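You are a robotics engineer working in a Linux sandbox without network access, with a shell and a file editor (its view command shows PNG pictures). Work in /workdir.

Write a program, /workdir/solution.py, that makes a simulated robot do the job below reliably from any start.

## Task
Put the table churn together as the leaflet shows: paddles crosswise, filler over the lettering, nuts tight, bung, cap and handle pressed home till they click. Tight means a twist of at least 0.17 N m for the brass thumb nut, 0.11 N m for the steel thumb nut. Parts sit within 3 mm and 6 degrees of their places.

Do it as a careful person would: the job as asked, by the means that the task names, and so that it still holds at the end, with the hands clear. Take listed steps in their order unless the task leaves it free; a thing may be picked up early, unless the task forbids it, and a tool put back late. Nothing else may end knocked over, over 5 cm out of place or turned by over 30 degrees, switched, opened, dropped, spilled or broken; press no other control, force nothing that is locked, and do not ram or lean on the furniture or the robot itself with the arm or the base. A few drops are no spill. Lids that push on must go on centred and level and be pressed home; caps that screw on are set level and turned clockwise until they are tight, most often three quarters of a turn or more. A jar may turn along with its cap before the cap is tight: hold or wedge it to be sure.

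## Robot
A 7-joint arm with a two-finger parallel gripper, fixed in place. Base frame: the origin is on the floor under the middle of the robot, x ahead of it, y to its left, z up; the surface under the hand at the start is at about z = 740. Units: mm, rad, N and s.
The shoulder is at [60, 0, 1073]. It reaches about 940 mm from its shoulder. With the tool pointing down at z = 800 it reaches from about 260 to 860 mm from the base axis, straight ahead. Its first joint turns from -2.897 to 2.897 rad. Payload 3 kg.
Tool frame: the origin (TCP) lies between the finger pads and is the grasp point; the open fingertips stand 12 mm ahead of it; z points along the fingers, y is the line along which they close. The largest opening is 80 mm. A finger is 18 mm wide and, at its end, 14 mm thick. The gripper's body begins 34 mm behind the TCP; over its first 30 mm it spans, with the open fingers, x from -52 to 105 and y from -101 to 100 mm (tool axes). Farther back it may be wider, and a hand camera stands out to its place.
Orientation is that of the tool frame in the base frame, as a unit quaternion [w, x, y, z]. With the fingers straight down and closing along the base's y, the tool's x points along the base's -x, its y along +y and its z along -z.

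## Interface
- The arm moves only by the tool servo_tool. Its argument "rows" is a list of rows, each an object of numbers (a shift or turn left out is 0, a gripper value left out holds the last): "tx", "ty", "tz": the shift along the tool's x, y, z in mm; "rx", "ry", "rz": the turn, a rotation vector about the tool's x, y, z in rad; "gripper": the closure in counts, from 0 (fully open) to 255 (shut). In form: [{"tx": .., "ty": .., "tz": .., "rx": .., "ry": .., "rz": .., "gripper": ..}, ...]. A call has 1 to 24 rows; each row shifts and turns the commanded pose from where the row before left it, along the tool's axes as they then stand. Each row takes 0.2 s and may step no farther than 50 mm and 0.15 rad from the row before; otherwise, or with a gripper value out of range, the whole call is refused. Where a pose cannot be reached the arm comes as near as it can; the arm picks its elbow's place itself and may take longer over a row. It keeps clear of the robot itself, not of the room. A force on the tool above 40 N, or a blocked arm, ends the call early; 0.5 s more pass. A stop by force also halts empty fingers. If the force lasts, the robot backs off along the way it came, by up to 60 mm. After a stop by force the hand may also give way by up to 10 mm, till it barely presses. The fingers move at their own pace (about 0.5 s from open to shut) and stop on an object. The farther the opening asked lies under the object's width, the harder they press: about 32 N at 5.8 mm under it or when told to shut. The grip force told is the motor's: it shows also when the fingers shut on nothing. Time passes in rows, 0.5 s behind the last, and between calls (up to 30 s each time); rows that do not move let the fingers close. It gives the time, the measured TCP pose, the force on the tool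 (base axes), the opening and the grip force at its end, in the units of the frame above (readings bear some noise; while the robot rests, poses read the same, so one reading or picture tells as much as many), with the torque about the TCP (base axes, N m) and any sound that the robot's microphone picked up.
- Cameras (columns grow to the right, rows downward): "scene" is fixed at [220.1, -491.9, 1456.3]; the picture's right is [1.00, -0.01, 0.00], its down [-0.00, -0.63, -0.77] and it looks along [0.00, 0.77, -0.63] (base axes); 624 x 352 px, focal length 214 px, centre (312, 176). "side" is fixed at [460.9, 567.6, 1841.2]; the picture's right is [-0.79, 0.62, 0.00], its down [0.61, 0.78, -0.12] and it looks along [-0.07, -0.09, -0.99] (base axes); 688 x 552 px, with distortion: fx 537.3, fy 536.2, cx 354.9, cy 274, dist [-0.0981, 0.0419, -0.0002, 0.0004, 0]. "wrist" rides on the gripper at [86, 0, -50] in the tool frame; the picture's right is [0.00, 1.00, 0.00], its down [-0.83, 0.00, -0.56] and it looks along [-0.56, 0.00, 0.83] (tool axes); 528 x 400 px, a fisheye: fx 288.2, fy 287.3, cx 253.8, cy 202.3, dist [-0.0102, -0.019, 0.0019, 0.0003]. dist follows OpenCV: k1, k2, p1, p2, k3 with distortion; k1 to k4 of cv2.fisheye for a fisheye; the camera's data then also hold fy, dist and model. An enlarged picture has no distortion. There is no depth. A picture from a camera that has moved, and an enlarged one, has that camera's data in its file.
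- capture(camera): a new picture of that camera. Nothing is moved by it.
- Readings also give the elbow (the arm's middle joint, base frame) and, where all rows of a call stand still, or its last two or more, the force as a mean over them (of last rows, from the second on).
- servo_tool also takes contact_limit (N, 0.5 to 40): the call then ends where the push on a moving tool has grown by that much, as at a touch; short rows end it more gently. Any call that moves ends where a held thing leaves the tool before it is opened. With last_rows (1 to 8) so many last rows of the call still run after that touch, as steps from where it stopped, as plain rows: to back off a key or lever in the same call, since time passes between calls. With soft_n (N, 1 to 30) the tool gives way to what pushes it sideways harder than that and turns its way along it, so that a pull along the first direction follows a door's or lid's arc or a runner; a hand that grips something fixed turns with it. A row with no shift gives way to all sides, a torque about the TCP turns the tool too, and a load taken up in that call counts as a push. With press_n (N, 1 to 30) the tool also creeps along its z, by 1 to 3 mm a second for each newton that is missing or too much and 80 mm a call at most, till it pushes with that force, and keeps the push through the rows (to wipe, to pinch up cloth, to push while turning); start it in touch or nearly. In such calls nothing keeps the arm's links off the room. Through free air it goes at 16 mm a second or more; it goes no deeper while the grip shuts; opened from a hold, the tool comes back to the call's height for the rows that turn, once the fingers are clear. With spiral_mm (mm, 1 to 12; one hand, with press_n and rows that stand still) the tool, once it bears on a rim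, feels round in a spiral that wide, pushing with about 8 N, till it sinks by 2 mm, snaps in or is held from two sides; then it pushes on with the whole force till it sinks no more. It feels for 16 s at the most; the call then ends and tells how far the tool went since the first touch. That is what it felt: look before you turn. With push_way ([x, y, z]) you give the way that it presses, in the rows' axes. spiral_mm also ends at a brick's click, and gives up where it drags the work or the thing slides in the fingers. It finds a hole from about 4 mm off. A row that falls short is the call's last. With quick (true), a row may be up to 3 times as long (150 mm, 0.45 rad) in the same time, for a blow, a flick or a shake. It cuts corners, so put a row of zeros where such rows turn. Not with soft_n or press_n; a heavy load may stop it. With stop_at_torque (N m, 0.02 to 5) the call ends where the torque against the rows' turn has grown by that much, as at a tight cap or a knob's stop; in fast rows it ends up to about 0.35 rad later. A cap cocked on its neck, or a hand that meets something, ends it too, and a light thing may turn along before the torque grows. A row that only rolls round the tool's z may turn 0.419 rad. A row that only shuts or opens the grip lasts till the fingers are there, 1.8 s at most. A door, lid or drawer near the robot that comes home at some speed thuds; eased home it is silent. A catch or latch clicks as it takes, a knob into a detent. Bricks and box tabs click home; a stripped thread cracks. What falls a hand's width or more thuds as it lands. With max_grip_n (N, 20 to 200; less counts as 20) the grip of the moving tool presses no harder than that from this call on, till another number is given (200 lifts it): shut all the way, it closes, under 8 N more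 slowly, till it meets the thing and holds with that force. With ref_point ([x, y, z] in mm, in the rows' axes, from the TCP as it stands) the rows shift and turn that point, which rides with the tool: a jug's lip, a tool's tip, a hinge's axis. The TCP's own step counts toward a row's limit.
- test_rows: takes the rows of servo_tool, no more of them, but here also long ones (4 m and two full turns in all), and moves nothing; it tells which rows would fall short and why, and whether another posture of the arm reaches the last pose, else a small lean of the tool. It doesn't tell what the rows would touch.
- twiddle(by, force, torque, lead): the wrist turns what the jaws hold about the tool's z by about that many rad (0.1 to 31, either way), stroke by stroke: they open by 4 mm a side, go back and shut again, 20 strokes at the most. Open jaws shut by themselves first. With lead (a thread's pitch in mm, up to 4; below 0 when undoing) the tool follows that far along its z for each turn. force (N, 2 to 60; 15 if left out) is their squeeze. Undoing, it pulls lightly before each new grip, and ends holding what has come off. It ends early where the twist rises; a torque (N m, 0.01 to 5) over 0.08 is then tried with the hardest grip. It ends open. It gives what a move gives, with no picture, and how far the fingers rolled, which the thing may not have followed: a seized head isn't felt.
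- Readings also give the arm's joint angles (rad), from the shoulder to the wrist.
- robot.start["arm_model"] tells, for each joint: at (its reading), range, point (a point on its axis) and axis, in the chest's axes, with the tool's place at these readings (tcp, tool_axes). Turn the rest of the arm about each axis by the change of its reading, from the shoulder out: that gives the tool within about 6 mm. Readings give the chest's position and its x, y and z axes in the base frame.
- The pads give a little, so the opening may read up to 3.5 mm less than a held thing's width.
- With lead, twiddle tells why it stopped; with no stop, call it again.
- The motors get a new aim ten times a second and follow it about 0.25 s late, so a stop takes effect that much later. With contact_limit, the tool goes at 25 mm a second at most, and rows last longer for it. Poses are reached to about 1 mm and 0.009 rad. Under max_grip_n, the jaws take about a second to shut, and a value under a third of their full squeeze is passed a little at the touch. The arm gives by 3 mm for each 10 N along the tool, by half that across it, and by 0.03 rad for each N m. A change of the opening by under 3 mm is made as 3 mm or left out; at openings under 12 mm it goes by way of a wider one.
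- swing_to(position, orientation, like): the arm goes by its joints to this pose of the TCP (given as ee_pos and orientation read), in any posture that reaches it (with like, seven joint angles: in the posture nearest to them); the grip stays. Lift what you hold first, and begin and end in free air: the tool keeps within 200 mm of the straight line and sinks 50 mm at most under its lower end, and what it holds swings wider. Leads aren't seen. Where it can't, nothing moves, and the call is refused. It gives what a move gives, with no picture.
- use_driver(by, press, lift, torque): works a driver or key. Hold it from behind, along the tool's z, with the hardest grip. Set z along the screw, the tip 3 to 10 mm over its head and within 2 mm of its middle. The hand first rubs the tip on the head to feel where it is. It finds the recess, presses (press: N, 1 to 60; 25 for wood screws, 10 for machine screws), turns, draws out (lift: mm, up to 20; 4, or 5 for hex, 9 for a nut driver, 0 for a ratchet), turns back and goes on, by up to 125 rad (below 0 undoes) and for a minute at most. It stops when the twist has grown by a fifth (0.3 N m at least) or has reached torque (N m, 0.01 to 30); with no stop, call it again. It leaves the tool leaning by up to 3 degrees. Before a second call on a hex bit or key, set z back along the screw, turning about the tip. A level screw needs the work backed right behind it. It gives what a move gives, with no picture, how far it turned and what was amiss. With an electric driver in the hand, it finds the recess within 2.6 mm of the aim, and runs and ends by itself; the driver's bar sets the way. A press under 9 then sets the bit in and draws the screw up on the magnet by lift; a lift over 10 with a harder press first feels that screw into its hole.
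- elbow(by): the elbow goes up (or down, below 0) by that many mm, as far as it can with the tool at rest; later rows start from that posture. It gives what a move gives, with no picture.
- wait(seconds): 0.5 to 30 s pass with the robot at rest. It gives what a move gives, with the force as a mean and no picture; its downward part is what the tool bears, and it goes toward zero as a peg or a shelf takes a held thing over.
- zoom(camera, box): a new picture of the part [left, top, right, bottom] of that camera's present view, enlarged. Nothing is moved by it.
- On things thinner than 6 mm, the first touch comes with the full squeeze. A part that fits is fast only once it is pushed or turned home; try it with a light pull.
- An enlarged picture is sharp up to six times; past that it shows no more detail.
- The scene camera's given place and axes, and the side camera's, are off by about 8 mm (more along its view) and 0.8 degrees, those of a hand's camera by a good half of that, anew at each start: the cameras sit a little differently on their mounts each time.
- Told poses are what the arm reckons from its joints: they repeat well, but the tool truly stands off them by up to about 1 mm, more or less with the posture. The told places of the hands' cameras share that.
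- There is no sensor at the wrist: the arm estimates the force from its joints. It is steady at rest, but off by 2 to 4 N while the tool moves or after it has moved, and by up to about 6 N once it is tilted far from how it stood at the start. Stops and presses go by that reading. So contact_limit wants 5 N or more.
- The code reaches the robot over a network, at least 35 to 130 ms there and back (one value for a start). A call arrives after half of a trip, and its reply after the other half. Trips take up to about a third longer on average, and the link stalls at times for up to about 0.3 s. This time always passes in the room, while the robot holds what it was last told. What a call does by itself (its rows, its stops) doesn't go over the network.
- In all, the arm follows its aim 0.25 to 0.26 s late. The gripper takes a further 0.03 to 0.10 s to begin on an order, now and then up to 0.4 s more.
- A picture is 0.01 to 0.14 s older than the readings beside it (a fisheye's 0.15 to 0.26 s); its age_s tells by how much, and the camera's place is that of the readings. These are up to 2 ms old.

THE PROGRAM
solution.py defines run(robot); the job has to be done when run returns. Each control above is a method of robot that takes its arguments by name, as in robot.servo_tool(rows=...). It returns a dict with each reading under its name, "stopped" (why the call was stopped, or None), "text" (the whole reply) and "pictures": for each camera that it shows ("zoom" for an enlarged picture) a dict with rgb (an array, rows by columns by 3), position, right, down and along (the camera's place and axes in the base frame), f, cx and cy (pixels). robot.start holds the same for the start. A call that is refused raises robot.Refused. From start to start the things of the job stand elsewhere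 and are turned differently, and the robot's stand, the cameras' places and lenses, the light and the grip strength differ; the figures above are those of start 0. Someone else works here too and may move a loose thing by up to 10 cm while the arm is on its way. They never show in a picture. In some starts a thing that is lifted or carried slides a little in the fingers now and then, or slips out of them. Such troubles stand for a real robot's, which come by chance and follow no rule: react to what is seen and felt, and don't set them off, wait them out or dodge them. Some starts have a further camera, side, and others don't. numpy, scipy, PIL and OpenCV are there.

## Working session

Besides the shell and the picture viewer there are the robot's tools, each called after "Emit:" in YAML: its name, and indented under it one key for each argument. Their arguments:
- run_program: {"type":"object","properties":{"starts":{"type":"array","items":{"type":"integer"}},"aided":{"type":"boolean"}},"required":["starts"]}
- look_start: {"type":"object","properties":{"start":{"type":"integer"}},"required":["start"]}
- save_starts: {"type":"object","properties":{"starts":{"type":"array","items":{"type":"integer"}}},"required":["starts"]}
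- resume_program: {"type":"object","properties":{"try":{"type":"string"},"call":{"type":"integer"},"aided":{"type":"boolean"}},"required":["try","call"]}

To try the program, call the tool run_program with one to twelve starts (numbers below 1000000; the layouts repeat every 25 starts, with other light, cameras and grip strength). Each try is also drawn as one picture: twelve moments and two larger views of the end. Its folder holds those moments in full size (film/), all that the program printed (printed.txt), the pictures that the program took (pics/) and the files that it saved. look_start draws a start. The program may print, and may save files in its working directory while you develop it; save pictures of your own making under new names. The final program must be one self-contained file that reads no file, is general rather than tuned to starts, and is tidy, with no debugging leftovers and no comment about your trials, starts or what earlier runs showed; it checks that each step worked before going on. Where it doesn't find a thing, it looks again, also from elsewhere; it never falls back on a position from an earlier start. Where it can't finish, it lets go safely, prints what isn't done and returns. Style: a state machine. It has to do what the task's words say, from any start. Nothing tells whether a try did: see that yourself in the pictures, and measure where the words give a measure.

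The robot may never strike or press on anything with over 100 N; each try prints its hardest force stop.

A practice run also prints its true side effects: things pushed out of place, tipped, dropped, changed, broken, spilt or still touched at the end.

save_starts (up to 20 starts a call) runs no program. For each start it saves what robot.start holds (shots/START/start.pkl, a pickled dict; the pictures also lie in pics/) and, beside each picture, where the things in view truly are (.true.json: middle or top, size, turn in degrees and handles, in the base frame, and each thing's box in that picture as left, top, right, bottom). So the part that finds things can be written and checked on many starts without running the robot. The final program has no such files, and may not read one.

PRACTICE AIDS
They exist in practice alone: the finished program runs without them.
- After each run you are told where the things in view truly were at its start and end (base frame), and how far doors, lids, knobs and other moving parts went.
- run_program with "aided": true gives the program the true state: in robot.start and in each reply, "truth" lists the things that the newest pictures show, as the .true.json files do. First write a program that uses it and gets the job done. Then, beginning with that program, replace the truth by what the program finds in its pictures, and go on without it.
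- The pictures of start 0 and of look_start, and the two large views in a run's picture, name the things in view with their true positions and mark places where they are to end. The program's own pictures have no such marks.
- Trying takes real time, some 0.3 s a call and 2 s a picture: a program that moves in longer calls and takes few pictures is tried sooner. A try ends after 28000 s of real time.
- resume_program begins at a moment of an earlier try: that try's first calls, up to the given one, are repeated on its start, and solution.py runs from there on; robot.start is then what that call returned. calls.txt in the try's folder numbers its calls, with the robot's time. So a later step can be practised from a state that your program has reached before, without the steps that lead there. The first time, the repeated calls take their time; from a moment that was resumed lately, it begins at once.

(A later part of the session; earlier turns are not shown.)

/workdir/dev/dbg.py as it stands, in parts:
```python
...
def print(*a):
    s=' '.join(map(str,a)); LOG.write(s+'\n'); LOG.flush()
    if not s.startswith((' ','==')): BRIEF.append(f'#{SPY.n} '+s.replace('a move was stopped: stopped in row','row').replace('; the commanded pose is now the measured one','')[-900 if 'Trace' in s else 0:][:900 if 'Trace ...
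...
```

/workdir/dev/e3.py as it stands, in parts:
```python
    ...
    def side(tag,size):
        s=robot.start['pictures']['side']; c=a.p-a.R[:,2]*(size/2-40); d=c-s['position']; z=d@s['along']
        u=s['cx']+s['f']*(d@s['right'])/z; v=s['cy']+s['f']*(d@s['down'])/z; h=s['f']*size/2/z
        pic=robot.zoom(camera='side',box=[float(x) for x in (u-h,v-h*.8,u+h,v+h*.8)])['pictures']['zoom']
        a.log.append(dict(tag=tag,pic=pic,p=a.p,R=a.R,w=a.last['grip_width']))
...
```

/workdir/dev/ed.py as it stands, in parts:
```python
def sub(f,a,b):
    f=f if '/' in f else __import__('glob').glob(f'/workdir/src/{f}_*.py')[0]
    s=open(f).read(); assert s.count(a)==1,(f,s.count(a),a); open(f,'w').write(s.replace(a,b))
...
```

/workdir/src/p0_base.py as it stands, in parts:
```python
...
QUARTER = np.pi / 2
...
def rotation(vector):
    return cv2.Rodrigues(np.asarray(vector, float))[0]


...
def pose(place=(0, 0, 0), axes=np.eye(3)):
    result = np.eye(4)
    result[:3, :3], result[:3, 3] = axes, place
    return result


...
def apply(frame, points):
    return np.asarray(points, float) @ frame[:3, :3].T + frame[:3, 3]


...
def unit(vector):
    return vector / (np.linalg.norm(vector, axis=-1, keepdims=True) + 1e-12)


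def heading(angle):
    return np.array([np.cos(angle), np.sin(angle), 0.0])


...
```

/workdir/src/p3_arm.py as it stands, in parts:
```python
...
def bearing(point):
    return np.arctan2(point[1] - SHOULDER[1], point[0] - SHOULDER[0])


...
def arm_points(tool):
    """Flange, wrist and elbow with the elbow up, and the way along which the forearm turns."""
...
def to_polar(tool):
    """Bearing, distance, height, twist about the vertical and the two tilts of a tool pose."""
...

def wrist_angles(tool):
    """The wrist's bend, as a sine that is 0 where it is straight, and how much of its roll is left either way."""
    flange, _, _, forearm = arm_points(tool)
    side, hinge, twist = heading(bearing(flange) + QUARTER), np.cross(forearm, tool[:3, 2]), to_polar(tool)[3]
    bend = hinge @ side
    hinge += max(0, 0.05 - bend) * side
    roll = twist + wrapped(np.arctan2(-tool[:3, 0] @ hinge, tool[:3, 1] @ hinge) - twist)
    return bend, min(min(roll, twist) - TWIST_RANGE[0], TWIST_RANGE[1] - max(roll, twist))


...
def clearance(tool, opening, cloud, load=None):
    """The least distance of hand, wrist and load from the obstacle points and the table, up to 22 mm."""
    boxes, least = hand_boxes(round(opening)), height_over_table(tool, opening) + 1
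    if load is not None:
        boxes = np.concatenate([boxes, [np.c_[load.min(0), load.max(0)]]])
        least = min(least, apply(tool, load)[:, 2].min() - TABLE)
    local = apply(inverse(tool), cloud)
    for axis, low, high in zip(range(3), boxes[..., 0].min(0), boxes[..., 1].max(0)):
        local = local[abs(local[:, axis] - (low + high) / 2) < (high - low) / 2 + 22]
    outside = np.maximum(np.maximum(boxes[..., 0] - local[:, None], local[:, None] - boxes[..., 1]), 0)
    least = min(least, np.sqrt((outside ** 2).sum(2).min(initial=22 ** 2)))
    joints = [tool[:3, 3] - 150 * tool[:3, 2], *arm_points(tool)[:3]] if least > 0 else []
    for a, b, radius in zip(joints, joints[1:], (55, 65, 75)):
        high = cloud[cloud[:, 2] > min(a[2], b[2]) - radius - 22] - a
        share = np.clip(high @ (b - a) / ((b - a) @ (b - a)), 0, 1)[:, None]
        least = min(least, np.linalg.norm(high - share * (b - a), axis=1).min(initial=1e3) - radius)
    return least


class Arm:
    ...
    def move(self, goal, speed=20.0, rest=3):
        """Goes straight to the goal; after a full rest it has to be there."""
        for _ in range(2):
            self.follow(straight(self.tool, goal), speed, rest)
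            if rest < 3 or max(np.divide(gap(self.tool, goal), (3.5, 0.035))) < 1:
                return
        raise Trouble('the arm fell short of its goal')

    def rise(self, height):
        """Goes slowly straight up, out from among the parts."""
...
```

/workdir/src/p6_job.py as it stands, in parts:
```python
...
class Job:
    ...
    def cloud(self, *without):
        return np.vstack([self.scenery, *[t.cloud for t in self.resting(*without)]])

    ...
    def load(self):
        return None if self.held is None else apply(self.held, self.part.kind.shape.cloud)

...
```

```bash
cd /workdir/dev; cat dbg.py drop.py build.py real.py views.py qs.py ed.py; ls ../runs/036_start42 | head -20; ls ../runs/036_start42/film; grep -v "hardest press" ../runs/036_start42/log.txt | sed -n 1,400p | grep -n -i -E "lean|forearm|restage|shift" | head -20
```

```text
# ---- debugging harness (never part of the final program)
import zlib, pickle, sys, time, base64, traceback
KINDS={k.name:k for k in list(globals().values()) if isinstance(k,Kind)}
SHAPES={id(k.shape):n for n,k in KINDS.items()}; SHAPES[id(STUD)]='stud'
NAMES={'churn crock':'crock','churn spindle':'spindle','churn paddle':'paddle','paddle collar':'collar','churn lid':'lid','churn pinion':'pinion','crank wheel':'wheel','brass thumb nut':'brass nut','spindle cap':'cap','steel thumb nut':'steel nut','crank handle':'handle','filler bung':'bung','spindle holder':'spindle holder'}
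QUIET=False; T0=time.time()
import builtins, re
LOG=open('log.txt','w'); BRIEF=[]
def print(*a):
    s=' '.join(map(str,a)); LOG.write(s+'\n'); LOG.flush()
    if not s.startswith((' ','==')): BRIEF.append(f'#{SPY.n} '+s.replace('a move was stopped: stopped in row','row').replace('; the commanded pose is now the measured one','')[-900 if 'Trace' in s else 0:][:900 if 'Trace' in s else 110])
class Spy:
    def __init__(s,robot,n0=0):
        s.r=robot; s.Refused=robot.Refused; s.start=robot.start; s.n=n0; s.truth=[]; s.views={}; s.fits=[]; s.marks=[]; s.q=[]
    def __getattr__(s,name):
        f=getattr(s.r,name)
        def g(**k):
            r=f(**k); s.n+=1
            if 'truth' in r: s.truth=r['truth'] if isinstance(r['truth'],list) else r['truth']['things']
            if 'ee_pos' in r:
                odd={a:b for a,b in k.items() if a!='rows'}; grip=[x['gripper'] for x in k.get('rows',[]) if 'gripper' in x]
                extra={a:b for a,b in r.items() if a not in ('stopped','text','time_s','ee_pos','orientation','wrist_force','moment','grip_width','grasp_force','joint angles','elbow','chest position','chest axes','pictures','truth',"joints allow a turn about the tool's z of") and 'mean' not in a and not a.startswith('stop') and not (name=='elbow' and a.startswith('out of'))}
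                s.q.append((s.n,name,r['ee_pos'],r['joint angles'],r['elbow'],r['time_s']))
                if name=='twiddle' and not r['stopped']: return r
                if name=='swing_to': odd={'q':r['joint angles']}
                if name=='elbow': odd={'by':round(k['by']),'q':r['joint angles']}
                if QUIET is not None and (r['stopped'] or not QUIET) and (odd or grip or r['stopped'] or extra) and not (name=='elbow' or list(odd)==['contact_limit'] and not r['stopped'] and not extra):
                    print(f'   #{s.n} {name} {odd or ""} {grip or ""} p={r["ee_pos"]} F={r["wrist_force"]} M={r["moment"]} w={r["grip_width"]} {extra or ""} {(r["stopped"] or "").replace("the force on the tool changed by as much as was asked; the commanded pose now lies on the row's line, as far along as the tool got","TOUCH")[:300]}')
            return r
        return g
def brief(T): return f'{T[:3,3].round(2)} yaw {np.degrees(yaw_of(T)):.1f} tilt {np.degrees(tilt_of(T)):.1f}'
def name_of(shape): return SHAPES.get(id(shape),'other')
def overlay(view,shape,T,others,text,name):
    im=np.uint8(view.image).copy(); P,uv,n=view.edges(shape,T,others)
    if len(P):
        off,st=view.nearest_edges(uv,n,3)
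        for p,o,s in zip(uv,off,st): cv2.circle(im,tuple(np.int32(p*16)),16,(0,90,255) if abs(o)<1.5 and s>.3 else (255,0,255),-1,cv2.LINE_AA,4)
    cv2.putText(im,text,(4,20),0,.6,(0,0,0),4); cv2.putText(im,text,(4,20),0,.6,(255,255,0),1); cv2.imwrite(name,im[...,::-1],[cv2.IMWRITE_JPEG_QUALITY,85])
_look,_locate=Arm.look,locate
def look_(self,points=None,load=None):
    v=_look(self,points,load); v.n=SPY.n; v.truth=SPY.truth
    SPY.views[v.n]=dict(f=v.focal,c=v.centre,tool=v.tool,w=self.opening,truth=SPY.truth,mount=v.mount.copy(),load=load and (name_of(load[0]),load[1])); return v
Arm.look=look_
LOUD=[True]
def locate(views,shape,starts,reach,spread=ON_TABLE,others=(),*a,**k):
    t=time.process_time(); T,s=_locate(views,shape,starts,reach,spread,others,*a,**k)
    if LOUD[0] and not isinstance(views[0].n,str):
        print(f'   fit#{views[0].n} {name_of(shape)} {s:.2f} {brief(T)} ({time.process_time()-t:.1f}s)')
        SPY.fits.append(dict(views=[v.n for v in views],shape=name_of(shape),starts=starts,reach=reach,spread=spread,others=[(name_of(x),y) for x,y in others],a=a,k=k,T=T,s=s,mount=views[0].mount.copy()))
        for v in views[:2]: overlay(v,shape,T,others,f'{v.n} {name_of(shape)} {s:.2f}',f'f{v.n:04d}_{name_of(shape).split()[0]}.jpg')
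    return T,s
_held=Job.measure_held
def held_(self,*a):
    was=self.held; ok=_held(self,*a); print('   held',ok,brief(DOWN@self.held),'rot',rotation_vector((self.held@inverse(was))[:3,:3]).round(3),'moved',(self.held[:3,3]-was[:3,3]).round(2)); return ok
Job.measure_held=held_
_insert,_inspect,_calibrate=Job.insert,Job.inspect,calibrate
def insert_(self,last):
    try: _insert(self,last)
    finally: print('   proud',(self.arm.tool[:3,3]-last[:3,3]).round(1))
def inspect_(self,thing,yaw):
    F=_inspect(self,thing,yaw); E=None if F is None else inverse(thing.frame)@F
    print('   check',thing.kind.name,'NONE' if F is None else brief(E)); return F
def calibrate(views,pads,shape,frame):
    r=_calibrate(views,pads,shape,frame); print('   calib',round(r[1],2),pads.mount[:3,3].round(2),r[0][:3,3].round(1)); return r
Job.insert,Job.inspect=insert_,inspect_
_rec=recognise
def recognise(view,kind,patch,white,others,*a):
    LOUD[0]=False; t=time.process_time(); T,s=_rec(view,kind,patch,white,others,*a); LOUD[0]=True
    if T is None: return T,s
    P=apply(T,kind.shape.patch); tint=tints(np.median(view.colours(view.project(P)[None])[0],0),white)
    for e in REC.values():
        if e[0] is not view: e[0]._maps={}
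    REC.setdefault(view.n,[view,len(patch)*4,patch.mean(0),[]])[3].append((s,kind,T,tint,time.process_time()-t)); return T,s
REC={}
_ident=Job.identify
def ident_(self,*a):
    REC.clear(); _ident(self,*a)
    for n,(v,A,c,L) in REC.items():
        L.sort(key=lambda x:-x[0]); tr=[t for t in v.truth if t['name'] in NAMES]; tr=min(tr,key=lambda t:np.linalg.norm(c[:2]-t['centre'][:2])) if tr else None
        if self.surveys>1 or L[0][0]<.5 or len(L)>1 and L[1][0]>L[0][0]-.15 or tr and NAMES[tr['name']]!=L[0][1].name: print(f'   patch#{n} A={A} {c[:2].round()}',tr and (tr['name'],round(np.linalg.norm(c[:2]-tr['centre'][:2]))),L[0][3].round(2),' '.join(f'{k.name}={s:.2f}/t{tilt_of(T):.1f}' for s,k,T,*_ in L[:3]),f'{sum(x[4] for x in L):.1f}s')
        overlay(v,L[0][1].shape,L[0][2],(),f'{n} {L[0][1].name} {L[0][0]:.2f}',f'p{n:04d}.jpg')
    REC.clear(); cv2.imwrite(f'map{SPY.n:04d}.png',255-255*self.table.covered[::-1])
Job.identify=ident_
def freeze(job):
    d={k:v for k,v in job.__dict__.items() if k not in ('arm','things','part','pads','table','scenery')}
    d['grasp']=job.grasp and (job.grasp.tool,job.grasp.width,job.grasp.cost)
    d['tablez']=None if job.table is None else zlib.compress(job.table.covered.tobytes())
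    return dict(d=d,things=[(t.kind.name,t.frame.tolist(),t.mounted) for t in job.things],part=job.things.index(job.part) if job.part in job.things else None,mount=job.arm.mount.tolist(),told=job.arm.told_mount.tolist(),tool=job.arm.tool.tolist(),opening=job.arm.opening,lens={k:(v if k!='rgb' else None) for k,v in job.arm.lens.items()})
def thaw(robot,st):
    job=Job.__new__(Job); arm=job.arm=Arm.__new__(Arm); arm.robot=robot; arm.lens=dict(st['lens'],rgb=np.zeros((400,528,3))); arm.mount=np.array(st['mount']); arm.told_mount=np.array(st['told']); arm.tool=np.array(st['tool']); arm.opening=st['opening']; arm.reply={'joint angles':[0]*7}; arm.clicks=0
    job.landing=None; job.surveys=1; job.moves=0; job.calibrated=True; job.__dict__.update(st['d']); job.things=[Thing(KINDS[n],np.array(f),m) for n,f,m in st['things']]; job.part=None if st['part'] is None else job.things[st['part']]
    job.grasp=job.grasp and Grasp(*job.grasp)
    job.pads=None; job.table=None; job.scenery=np.zeros((0,3))
    if job.__dict__.pop('tablez'):
        job.table=TableMap.__new__(TableMap); job.table.covered=np.frombuffer(zlib.decompress(st['d']['tablez']),np.uint8).reshape(1100,1100).copy(); job.scenery=job.table.scenery()
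    return job
def truth_frame(t):
    kind=KINDS[NAMES[t['name']]]; c=np.array(t['centre']); yaw=np.radians(t['yaw'])
    if kind is HANDLE: F=standing(c,yaw)@turn(Y,-np.radians(t['tilt'])); return shifted(F,-21*F[:3,2])
    return standing((c[0],c[1],744.5 if kind is SPINDLE else TABLE),yaw)
def cheat_survey(self):
    seen={}
    for cam in ('side','scene'):
        SPY.capture(camera=cam)
        for t in SPY.truth: seen[(t['name'],tuple(t['centre']))]=t
    self.things=[Thing(KINDS[NAMES[t['name']]],truth_frame(t),t['name']=='churn crock') for t in seen.values() if t['name'] in NAMES]
    return State.STUDY_CROCK
def wrap_state(name):
    f=getattr(Job,name)
    def g(self):
        (name in ('next_step','find') or print(f'== {name} [{self.step.name}] call {SPY.n} t={SPY.q[-1][5] if SPY.q else 0:.0f} wall={time.time()-T0:.0f}')); SPY.marks.append(dict(n=SPY.n,state=name,step=self.index,blob=pickle.dumps(freeze(self))))
        if STOP and (self.index,name)==STOP or time.time()-T0>LIMIT: return State.END
        return f(self)
    setattr(Job,name,g)
RESUME=None; STOP=None; LIMIT=6000
def run(robot):
    global SPY
    for s in State:
        if hasattr(Job,s.name.lower()): wrap_state(s.name.lower())
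    try:
        if RESUME:
            n,state,blob=RESUME; SPY=Spy(robot,n); job=thaw(SPY,pickle.loads(base64.b64decode(blob))); job.run(State[state.upper()])
        else:
            SPY=Spy(robot); job=Job(SPY); job.run()
    except Exception: print(traceback.format_exc()[-1500:])
    builtins.print('\n'.join(BRIEF[-8:]),f'wall={time.time()-T0:.0f} rss={__import__("resource").getrusage(0).ru_maxrss//1024}')
    pickle.dump(dict(views=SPY.views,fits=SPY.fits,marks=SPY.marks,q=SPY.q),open('log.pkl','wb'))
# ---- practice only: lets each part fall once, to exercise the recovery
_pick=Job.pick; DROPPED=set(); LIMIT=9000; SKIP=(0,1,2,3,4,5,6)
def pick_(self):
    state=_pick(self)
    if state is State.MOUNT and self.index not in DROPPED and self.index not in SKIP:
        DROPPED.add(self.index); arm=self.arm; rng=np.random.default_rng(int(abs(self.part.place[0])*7)+self.index)
        lean=rng.uniform(-.4,.4)*(.4 if self.part.kind in (LID,WHEEL,SPINDLE) else 1)
        arm.move(drawn_in(shifted(arm.tool,rng.uniform(20,160)*Z),EASY_STRETCH),rest=1)
        arm.move(drawn_in(arm.tool@turn(Y,lean),FULL_STRETCH),rest=1); arm.grip(OPEN)
        print(f'   dropped from {arm.tool[:3,3].round()} lean {lean:.2f}')
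        raise Trouble('DROP')
    return state
Job.pick=pick_
# build.py [extra files] [resume=RUN:STEP:STATE[:k]] [stop=STEP:STATE]
import glob,sys,pickle,base64
src=''.join(open(f).read() for f in sorted(glob.glob('/workdir/src/p[0-9]_*.py'))).rstrip()+'\n'
for extra in sys.argv[1:]:
    if extra.startswith('resume='):
        run,step,state,*k=extra[7:].split(':'); run=glob.glob(f'/workdir/runs/{run}*')[0]
        m=[m for m in pickle.load(open(run+'/log.pkl','rb'))['marks'] if (m['step'],m['state'])==(int(step),state)][int(k[0]) if k else 0]
        src+=f"\nRESUME=({m['n']},{state!r},{base64.b64encode(m['blob'])!r})\n"; print('resume',run.split('/')[-1],'call',m['n'])
    elif extra.startswith('stop='):
        step,state=extra[5:].split(':'); src+=f"\nSTOP=({step},{state!r})\n"
    else: src+='\n\n'+open('/workdir/dev/'+extra).read()
open('/workdir/solution.py','w').write(src); compile(src,'solution.py','exec'); print(len(src.splitlines()),'lines')
from lib import *
import zlib
KINDS={k.name:k for k in list(globals().values()) if isinstance(k,Kind)}
def load(run,step=0,state='next_step',k=0):
    run=sorted(glob.glob(f'/workdir/runs/{run}*'))[0]
    m=[m for m in pickle.load(open(run+'/log.pkl','rb'))['marks'] if (m['step'],m['state'])==(step,state)][k]; st=pickle.loads(m['blob'])
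    J=Job.__new__(Job); J.__dict__.update(st['d']); J.things=[Thing(KINDS[n],np.array(f),m) for n,f,m in st['things']]; J.part=None if st['part'] is None else J.things[st['part']]
    arm=J.arm=Arm.__new__(Arm); arm.mount=np.array(st['mount']); arm.tool=np.array(st['tool']); arm.opening=st['opening']
    J.table=TableMap.__new__(TableMap); J.table.covered=np.frombuffer(zlib.decompress(st['d']['tablez']),np.uint8).reshape(1100,1100).copy(); J.scenery=J.table.scenery(); return J
def dry(J):
    out=[]; ln=lambda t:np.degrees(np.arcsin(-t[2,0])).round()
    for J.index,step in enumerate(STEPS):
        J.moves=0
        for k in range(6):
            t=time.time(); st=J.find(); p=J.part
            if st is State.PICK: break
            if st is State.SHIFT_CHURN:
                try: g,s=J.plan_shift()
                except Trouble: out.append(f'FAIL {step.name} r={distance_out(p.place):.0f}'); break
                carry(J.churn(),pose(s)); out.append(f'SHIFT {step.name} {np.linalg.norm(s):.0f} {time.time()-t:.0f}s'); continue
            g,F=J.grasp,J.landing; tool=F@inverse(p.frame)@g.tool
            out.append(f'{step.name} r={distance_out(p.place):.0f} w{g.width:.0f} {ln(g.tool):.0f}>{ln(tool):.0f} t{tilt_of(F):.1f}')
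            p.frame=settled(p.kind,F)
        p.frame=J.seats()[0]; p.mounted=True
        if step.torque:
            for n in J.fellows():
                try:
                    if len(J.stroke(n))<9: out.append(f'stroke {step.name} {len(J.stroke(n))}')
                except Trouble: out.append(f'FAIL stroke {step.name}')
    return out
def picture(J):
    im=np.dstack([255-120*J.table.covered]*3).astype(np.uint8); M=J.table
    for p in J.scenery: cv2.circle(im,tuple(np.int32(M.cells(p))),1,(int(p[2]-740)%256,0,0),-1)
    for t in J.things:
        for c in np.int32(M.cells(t.cloud)): im[c[1],c[0]]=(0,0,255)
    return im[::-1][:750,400:].copy()
if __name__=='__main__':
    ims=[]
    for r in sys.argv[1:]: J=load(r); ims.append(picture(J)); print(r,dry(J),flush=True)
    save('../pics/m.png',ims,min(len(ims),3))
from lib import *
KINDS={k.name:k for k in list(globals().values()) if isinstance(k,Kind)}
def runviews(run):
    run=sorted(glob.glob(f'/workdir/runs/{run}*'))[0]; D=pickle.load(open(run+'/log.pkl','rb'))
    files=sorted(glob.glob(run+'/pics/*_zoom.png'),key=lambda f:int(f.split('/')[-1].split('_')[0]))[-len(D['views']):]
    assert len(files)==len(D['views']),(len(files),len(D['views']))
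    class Lazy(dict):
        def __missing__(s,n):
            e=D['views'][n]; f=files[sorted(D['views']).index(n)]
            v=View(dict(rgb=cv2.imread(f)[...,::-1],f=e['f'],cx=e['c'][0]+.5,cy=e['c'][1]+.5),e['tool'],e['w'],e['mount'].copy(),e.get('load') and (KINDS[e['load'][0]].shape,e['load'][1]))
            v.truth=e['truth']; v.n=n; s[n]=v; return v
    return Lazy(),D
def others_of(f): return [(KINDS[n].shape,T) for n,T in f['others']]
import pickle,sys,glob,numpy as np
D=pickle.load(open(glob.glob(f'/workdir/runs/{sys.argv[1]}*')[0]+'/log.pkl','rb')); a,b=(int(x) for x in sys.argv[2:4])
for n,name,p,q,e,t in D['q']:
    if a<=n<=b: print(n,name[:5],round(np.arctan2(p[1],p[0]-60),2),round(np.hypot(p[1],p[0]-60)),round(p[2]),np.round(q,2).tolist(),round(e[2]))
def sub(f,a,b):
    f=f if '/' in f else __import__('glob').glob(f'/workdir/src/{f}_*.py')[0]
    s=open(f).read(); assert s.count(a)==1,(f,s.count(a),a); open(f,'w').write(s.replace(a,b))
def between(f,a,b,new):
    f=f if '/' in f else __import__('glob').glob(f'/workdir/src/{f}_*.py')[0]
    s=open(f).read(); assert s.count(a)==1,(f,s.count(a),a); i=s.index(a); j=s.index(b,i+1) if b else len(s); open(f,'w').write(s[:i]+new+s[j:])
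calls.txt
f0008_other.jpg
f0076_crock.jpg
f0081_spindle.jpg
f0088_crock.jpg
f0090_spindle.jpg
f0091_crock.jpg
f0101_crock.jpg
f0104_spindle.jpg
f0106_spindle.jpg
f0111_paddle.jpg
f0118_crock.jpg
f0118_spindle.jpg
f0120_paddle.jpg
f0121_crock.jpg
f0121_spindle.jpg
f0133_crock.jpg
f0136_paddle.jpg
f0136_spindle.jpg
f0138_paddle.jpg
00_0s.png
01_49s.png
02_142s.png
03_229s.png
04_361s.png
05_698s.png
06_863s.png
07_1188s.png
08_1466s.png
09_1806s.png
10_2471s.png
11_2690s.png
59:== restage [second paddle] call 171 t=373 wall=379
87:== restage [lid] call 223 t=485 wall=500
90:   #231 servo_tool   p=[870.3, 349.7, 791.1] F=[0.4, -1.0, 3.0] M=[0.19, 0.08, -0.06] w=16.6 {'the forearm leant on something, up to 27 N': ''} 
91:lid: a move was stopped: stopped in row 4: the arm was blocked (forearm on something outside); the commanded pose is now the measured one
96:== shift_churn [lid] call 267 t=576 wall=573
99:== restage [lid] call 282 t=618 wall=613
130:== restage [second brass nut] call 393 t=900 wall=934
165:   dropped from [565. 189. 821.] lean 0.08
173:== restage [bung] call 623 t=1520 wall=1633
193:   dropped from [676. 460. 916.] lean -0.05
201:== shift_churn [pinion] call 731 t=1735 wall=1837
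204:== restage [pinion] call 747 t=1777 wall=1905
215:== shift_churn [pinion] call 799 t=1887 wall=1991
224:== shift_churn [pinion] call 849 t=1993 wall=2079
233:== restage [pinion] call 894 t=2088 wall=2160
244:== shift_churn [pinion] call 945 t=2192 wall=2241
253:== shift_churn [pinion] call 992 t=2289 wall=2321
262:== shift_churn [pinion] call 1036 t=2379 wall=2398
271:== shift_churn [pinion] call 1081 t=2467 wall=2469
280:== shift_churn [pinion] call 1132 t=2568 wall=2546
```

```bash
cd /workdir/dev; python3 qs.py 036_start42 215 240; grep -v "hardest press" ../runs/036_start42/log.txt | sed -n 85,100p | cut -c1-260; grep -E "#23[0-3] " ../runs/036_start42/log.txt | cut -c1-400; cat ../runs/036_start42/printed.txt | head -20; ls ../runs/036_start42/ | grep -E "02[2-3][0-9]"; cat lib.py | head -30; python3 - <<'E'
import json,glob
f=glob.glob('/workdir/shots/17/pics/*side.true.json')+glob.glob('/workdir/shots/17/pics/*scene.true.json')
print(f)
d=json.load(open(f[0]))
for t in (d if isinstance(d,list) else d['things']): print(t['name'],t['centre'],t.get('size'),t.get('yaw'))
E
```

```text
216 servo 0.62 638 1005 [0.6, 0.49, 0.04, 1.52, -0.07, 1.39, -0.17] 1313
218 servo 0.6 646 1006 [0.54, 0.41, 0.15, 1.66, -0.31, 1.19, -1.03] 1329
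220 servo 0.6 645 1005 [0.54, 0.41, 0.15, 1.67, -0.31, 1.18, -1.03] 1330
222 servo 0.6 663 1005 [0.39, 0.35, 0.28, 1.82, -0.4, 0.88, -1.96] 1342
224 servo 0.6 663 1005 [0.39, 0.35, 0.28, 1.82, -0.4, 0.88, -1.96] 1342
225 servo 0.5 763 1005 [0.44, 0.55, 0.08, 1.59, -0.18, 0.62, -1.06] 1300
226 servo 0.41 863 1006 [0.41, 0.84, -0.01, 1.21, 0.18, 0.46, -0.25] 1223
227 servo 0.41 864 912 [0.4, 0.98, 0.02, 1.2, 0.18, 0.32, -0.28] 1180
228 servo 0.41 864 820 [0.39, 1.18, 0.04, 1.09, 0.18, 0.24, -0.29] 1118
230 servo 0.41 864 800 [0.38, 1.23, 0.04, 1.04, 0.17, 0.25, -0.3] 1102
231 servo 0.41 883 791 [0.39, 1.37, 0.04, 0.81, 0.16, 0.31, -0.28] 1055
232 servo 0.41 883 789 [0.39, 1.38, 0.04, 0.8, 0.16, 0.32, -0.28] 1053
233 wait 0.41 883 789 [0.39, 1.38, 0.04, 0.8, 0.16, 0.32, -0.28] 1053
234 servo 0.41 883 789 [0.39, 1.38, 0.04, 0.8, 0.16, 0.32, -0.28] 1053
235 servo 0.41 882 888 [0.39, 1.11, 0.03, 1.03, 0.16, 0.36, -0.26] 1138
236 servo 0.41 882 888 [0.39, 1.12, 0.03, 1.02, 0.16, 0.36, -0.26] 1138
237 servo 0.41 882 1091 [0.39, 0.87, 0.01, 0.94, 0.12, 0.68, -0.2] 1214
238 swing 0.41 570 1091 [0.3, 0.05, 0.11, 1.96, -0.01, 1.14, -0.79] 1384
239 servo -0.71 568 1090 [-0.2, 0.12, -0.37, 1.91, -0.52, 1.28, -1.17] 1378
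240 servo -0.72 567 1046 [-0.21, 0.16, -0.37, 1.98, -0.53, 1.19, -1.13] 1373
   fit#221 paddle 0.59 [591.76 383.46 771.24] yaw 138.9 tilt 0.3 (0.3s)
   check paddle [ 0.65 -0.44  1.87] yaw 0.2 tilt 0.4
== restage [lid] call 223 t=485 wall=500
   #224 servo_tool  [201] p=[607.2, 374.1, 1005.3] F=[1.8, 0.8, 3.9] M=[0.08, 0.34, -0.03] w=16.6  
   fit#229 lid 0.64 [843.09 311.55 739.29] yaw -32.9 tilt 0.0 (0.2s)
   #231 servo_tool   p=[870.3, 349.7, 791.1] F=[0.4, -1.0, 3.0] M=[0.19, 0.08, -0.06] w=16.6 {'the forearm leant on something, up to 27 N': ''} 
lid: a move was stopped: stopped in row 4: the arm was blocked (forearm on something outside); the commanded pose is now the measured one
== recover [lid] call 232 t=510 wall=519
== survey [lid] call 235 t=516 wall=526
   fit#264 crock 0.77 [592.29 382.62 740.54] yaw -41.4 tilt 0.0 (0.2s)
   patch#267 A=15236 [840. 314.] ('churn lid', 4) [ 0.21  0.33 -0.19] lid=0.71/t0.0 1.3s
== shift_churn [lid] call 267 t=576 wall=573
   fit#270 crock 0.76 [592.07 382.92 740.46] yaw -41.4 tilt 0.0 (0.3s)
   fit#282 crock 0.66 [555.59 356.38 740.52] yaw -42.1 tilt 0.0 (0.3s)
== restage [lid] call 282 t=618 wall=613
   fit#288 lid 0.64 [842.75 311.44 739.78] yaw -33.1 tilt 0.0 (0.2s)
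   #231 servo_tool   p=[870.3, 349.7, 791.1] F=[0.4, -1.0, 3.0] M=[0.19, 0.08, -0.06] w=16.6 {'the forearm leant on something, up to 27 N': ''} 
   #232 servo_tool   p=[870.5, 349.8, 789.1] F=[2.6, 0.2, 1.7] M=[0.15, 0.36, 0.14] w=16.6 {'the forearm leant on something, up to 44 N': '', 'hardest press of base, trunk or arm so far': '44 N'} stopped in row 4: the arm was blocked (forearm on something outside); the commanded pose is now the measured one
   #233 wait {'seconds': 1.5}  p=[870.5, 349.8, 789.1] F=[2.7, 0.1, 1.7] M=[0.14, 0.36, 0.14] w=16.6 {'the forearm leant on something, up to 5 N': '', 'hardest press of base, trunk or arm so far': '44 N'} 
#901 pinion: the part is not where it was seen
#949 pinion: there is no way to take the part and mount it
#995 pinion: there is no way to take the part and mount it
#1039 pinion: there is no way to take the part and mount it
#1084 pinion: there is no way to take the part and mount it
#1135 pinion: there is no way to take the part and mount it
#1184 pinion: the part is not where it was seen
#1193 Not done: pinion, cap, wheel, steel nut, handle. wall=2640 rss=340
f0221_paddle.jpg
f0221_spindle.jpg
f0223_paddle.jpg
f0223_spindle.jpg
f0229_lid.jpg
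import glob,pickle,sys,time,json
for f in sorted(glob.glob('/workdir/src/p[0-9]_*.py')): exec(compile(open(f).read(),f,'exec'))
def draw(view,items,k=1.5,others=()):
    im=cv2.resize(np.uint8(view.image),None,fx=k,fy=k,interpolation=cv2.INTER_CUBIC)
    for sh,T in items:
        P,uv,n=view.edges(sh,T,others)
        if not len(P): continue
        off,st=view.nearest_edges(uv,n,3)
        for p,o,s in zip(uv,off,st): cv2.circle(im,tuple(np.int32(((p+.5)*k-.5)*16)),int(16*1.3),(0,90,255) if abs(o)<1.5 and s>.3 else (255,0,255),-1,cv2.LINE_AA,4)
    return im
def save(name,ims,cols,sz=None):
    if sz: ims=[cv2.resize(i,(sz,int(sz*i.shape[0]/i.shape[1])),interpolation=cv2.INTER_AREA) for i in ims]
    ims=list(ims)
    while len(ims)%cols: ims.append(np.zeros_like(ims[0]))
    cv2.imwrite(name,np.vstack([np.hstack(ims[i:i+cols]) for i in range(0,len(ims),cols)])[...,::-1])
def label(im,t): cv2.putText(im,t,(4,22),0,.7,(0,0,0),4); cv2.putText(im,t,(4,22),0,.7,(255,255,0),1); return im
NOM=pose((86,0,-50),squared_up(np.array([[0,1,0],[-.8269,0,-.5624],[-.5624,0,.8269]]).T))
def axes_of(pic):
    u,_,vt=np.linalg.svd(np.array([pic['right'],pic['down'],pic['along']],float).T); return u@vt
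def oldviews(run,mount):
    L=pickle.load(open(f'/workdir/runs/{run}/log.pkl','rb'))
    return [View(e['pic'],pose(e['p'],axes_of(e['pic'])@NOM[:3,:3].T),e['w'],mount) for e in L]
def newviews(run):
    D=pickle.load(open(f'/workdir/runs/{run}/log.pkl','rb')); mount=D['mount'].copy()
    V=[View(e['pic'],e['tool'],e['w'],mount) for e in D['log']]
    for v,e in zip(V,D['log']): v.tag=e['tag']; v.truth=e.get('truth',[])
    return V
def truths(V):
    T={}
    for v in V:
['/workdir/shots/17/pics/000_side.true.json', '/workdir/shots/17/pics/000_scene.true.json']
churn crock [593.0, 382.0, 804.0] [176.0, 126.0, 128.0] -42.0
churn spindle [602.0, 579.0, 821.0] [19.0, 19.0, 152.0] -57.0
churn paddle [515.0, 499.0, 752.0] [100.0, 23.0, 24.0] 52.0
churn paddle [246.0, 642.0, 752.0] [100.0, 23.0, 24.0] 24.0
paddle collar [623.0, 173.0, 747.0] [25.0, 25.0, 14.0] 130.0
churn lid [843.0, 311.0, 767.0] [180.0, 122.0, 53.0] -33.0
churn pinion [676.0, 460.0, 750.0] [20.0, 20.0, 20.0] 106.0
crank wheel [697.0, 107.0, 760.0] [66.0, 65.0, 40.0] -152.0
brass thumb nut [449.0, 295.0, 747.0] [22.0, 22.0, 14.0] -65.0
brass thumb nut [865.0, 126.0, 747.0] [22.0, 22.0, 14.0] -111.0
spindle cap [402.0, 698.0, 748.0] [18.0, 18.0, 17.0] 143.0
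steel thumb nut [712.0, 266.0, 746.0] [20.0, 20.0, 12.0] -83.0
crank handle [726.0, 5.0, 750.0] [21.0, 21.0, 42.0] -165.0
filler bung [565.0, 188.0, 752.0] [29.0, 29.0, 24.0] -164.0
```

```bash
cd /workdir/dev; cat > t_fa.py <<'E'
from real import *
import pickle
S=pickle.load(open('/workdir/shots/17/start.pkl','rb')); AM=S['arm_model']
print({k:v for k,v in AM.items() if k!='joints'}); 
for j in AM['joints']: print(j)
print(S['chest position'])
def fk(q):
    T=np.eye(4); out=[]
    for j,a in zip(AM['joints'],q):
        p,ax=np.array(j['point']),np.array(j['axis']); out.append((apply(T,p)+S['chest position'],T[:3,:3]@ax))
        T=T@pose(p)@pose(axes=rotation(ax*(a-j['at'])))@pose(-p)
    return out,apply(T,AM['tcp'])+S['chest position']
if __name__=='__main__':
    J=load('036_start42',4,'restage')
    for q in ([0.38,1.23,0.04,1.04,0.17,0.25,-0.3],[0.39,1.37,0.04,0.81,0.16,0.31,-0.28]):
        o,tcp=fk(q); print('tcp',tcp.round())
        for p,a in o: print(p.round(),a.round(2))
        w=o[5][0]; f=o[4][1]; h=o[5][1]
        for t in J.things:
            c=t.cloud-w; L=np.c_[c@f,c@h,c@np.cross(f,h)]; d=np.linalg.norm(c,axis=1)
            if d.min()<230: print(t.kind.name,L[d.argmin()].round(),d.min().round())
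    print(arm_points(J.grasp.tool),clearance(J.grasp.tool,17,J.cloud(J.part)))
E
python3 t_fa.py
```

```text
{'at': [1.12102, -0.50719, 0.01588, 2.57, 0.00873, 1.07879, 1.13028], 'range': [[-2.86234, 2.86234], [-1.72788, 1.72788], [-2.86234, 2.86234], [0.10472, 3.03687], [-2.86234, 2.86234], [-0.57596, 3.12414], [-3.64774, 2.07694]], 'point': [[60.0, 0.0, 0.0], [60.0, 0.0, 0.0], [-6.7, -138.2, 276.2], [23.4, -72.7, 316.3], [183.6, 269.1, 207.6], [183.6, 269.1, 207.6], [221.0, 348.7, 100.6]], 'axis': [[0.0, 0.0, 1.0], [-0.9006, 0.4347, 0.0], [-0.2111, -0.4374, 0.8741], [-0.9065, 0.4222, -0.0077], [0.3754, 0.7974, -0.4725], [-0.9048, 0.4259, -0.0001], [0.0, -0.0002, -1.0]], 'slides': [False, False, False, False, False, False, False], 'tcp': [221.0, 348.7, 0.6], 'tool_axes': [[-1.0, -0.0006, 0.0], [-0.0006, 1.0, -0.0002], [0.0, -0.0002, -1.0]]}Traceback (most recent call last):
  File "/workdir/dev/t_fa.py", line 5, in <module>
    for j in AM['joints']: print(j)
             ~~^^^^^^^^^^
KeyError: 'joints'
```

View /workdir/runs/036_start42/film/04_361s.png

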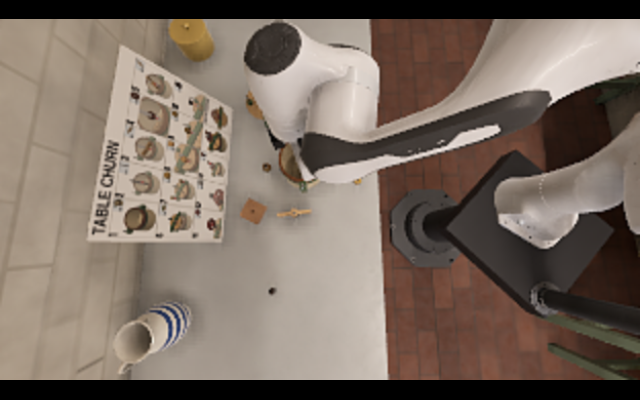

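```bash
cd /workdir/dev; cp -r ../src src_bak6; python3 - <<'E'
from ed import *
sub('p3','''def wrist_angles(tool):
    """The wrist's bend, as a sine that is 0 where it is straight, and how much of its roll is left either way."""
    flange, _, _, forearm = arm_points(tool)
    side, hinge, twist = heading(bearing(flange) + QUARTER), np.cross(forearm, tool[:3, 2]), to_polar(tool)[3]
    bend = hinge @ side
    hinge += max(0, 0.05 - bend) * side
    roll''','''def wrist_hinge(tool):
    """The wrist's bend, as a sine that is 0 where it is straight, and the axis about which it bends."""
    flange, _, _, forearm = arm_points(tool)
    side, hinge = heading(bearing(flange) + QUARTER), np.cross(forearm, tool[:3, 2])
    return hinge @ side, unit(hinge + max(0, 0.05 - hinge @ side) * side)


def arm_links(tool):
    """Ends and radius of the capsules that enclose wrist and forearm, which bulges out along the wrist's hinge."""
    flange, wrist, elbow, _ = arm_points(tool)
    bulge = wrist + 85 * wrist_hinge(tool)[1]
    return (apply(tool, -150 * Z), flange, 55), (flange, wrist, 65), (wrist, elbow, 75), (wrist, bulge, 64), (bulge, elbow, 55)


def wrist_angles(tool):
    """The wrist's bend and how much of its roll is left either way."""
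    (bend, hinge), twist = wrist_hinge(tool), to_polar(tool)[3]
    roll''')
sub('p3','''    joints = [tool[:3, 3] - 150 * tool[:3, 2], *arm_points(tool)[:3]] if least > 0 else []
    for a, b, radius in zip(joints, joints[1:], (55, 65, 75)):
''','''    for a, b, radius in arm_links(tool) if least > 0 else ():
''')
sub('p3','''(3.5, 0.035))) < 1:
                return
''','''(3.5, 0.035))) < 1:
                return
            if any('leant on' in reading for reading in self.reply):
                break
''')
E
python3 t_fa.py | tail -1; cat t_dry.py; (time python3 t_dry.py 0 > o1.txt) 2>&1 | grep real & (python3 t_dry.py 1 > o2.txt); wait; cat o1.txt o2.txt | cut -c1-330
```

```text
(array([758.7023945 , 287.25412149, 945.73372995]), array([693.21248455, 260.32957293, 893.48298469]), array([ 361.54426524,  123.97242901, 1053.77884116]), array([ 0.74713966,  0.3071679 , -0.5894321 ])) -17.197205158008394
from real import *
import sys
done=set()
for r in sorted(glob.glob('/workdir/runs/0[23]*'))[::-1]:
    n=int(r.split('start')[1])%25
    if n in done or n%2!=int(sys.argv[1]): continue
    try: J=load(r.split('/')[-1],0,'next_step')
    except Exception as e: continue
    if len(J.things)<15: continue
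    done.add(n); t=time.time()
    try: o=dry(J)
    except Exception as e: o=['EXC '+repr(e)]
    print(n,r[-11:],[x for x in o if x.startswith(('FAIL','SHIFT','stroke','wheel','EXC'))],len(o),f'{time.time()-t:.0f}s',flush=True)
real	2m44.620s
22 036_start47 [] 4 3s
18 036_start43 [] 4 4s
16 036_start41 [] 3 4s
14 035_start64 [] 2 3s
20 035_start45 ['SHIFT wheel 47 32s', 'wheel r=695 w20 9>9 t0.0'] 4 35s
6 035_start31 [] 1 3s
4 034_start29 [] 2 4s
0 034_start25 [] 3 3s
24 032_start24 [] 2 3s
12 032_start12 [] 2 3s
8 /030_start8 ['SHIFT spindle 47 0s'] 5 4s
2 /029_start2 ['SHIFT cap 47 73s'] 6 78s
10 029_start10 ['SHIFT steel nut 35 13s'] 4 16s
21 036_start46 ['SHIFT handle 20 11s'] 3 15s
19 036_start44 [] 1 3s
17 036_start42 [] 5 5s
15 035_start40 [] 3 3s
9 035_start34 [] 3 4s
7 035_start32 [] 3 3s
5 034_start30 ['SHIFT first brass nut 35 19s', 'wheel r=555 w20 0>0 t0.0'] 7 24s
3 034_start28 [] 2 3s
1 034_start26 ['wheel r=703 w20 5>5 t0.0'] 5 5s
13 032_start13 [] 5 9s
11 032_start11 [] 2 3s
23 030_start23 [] 1 3s
```

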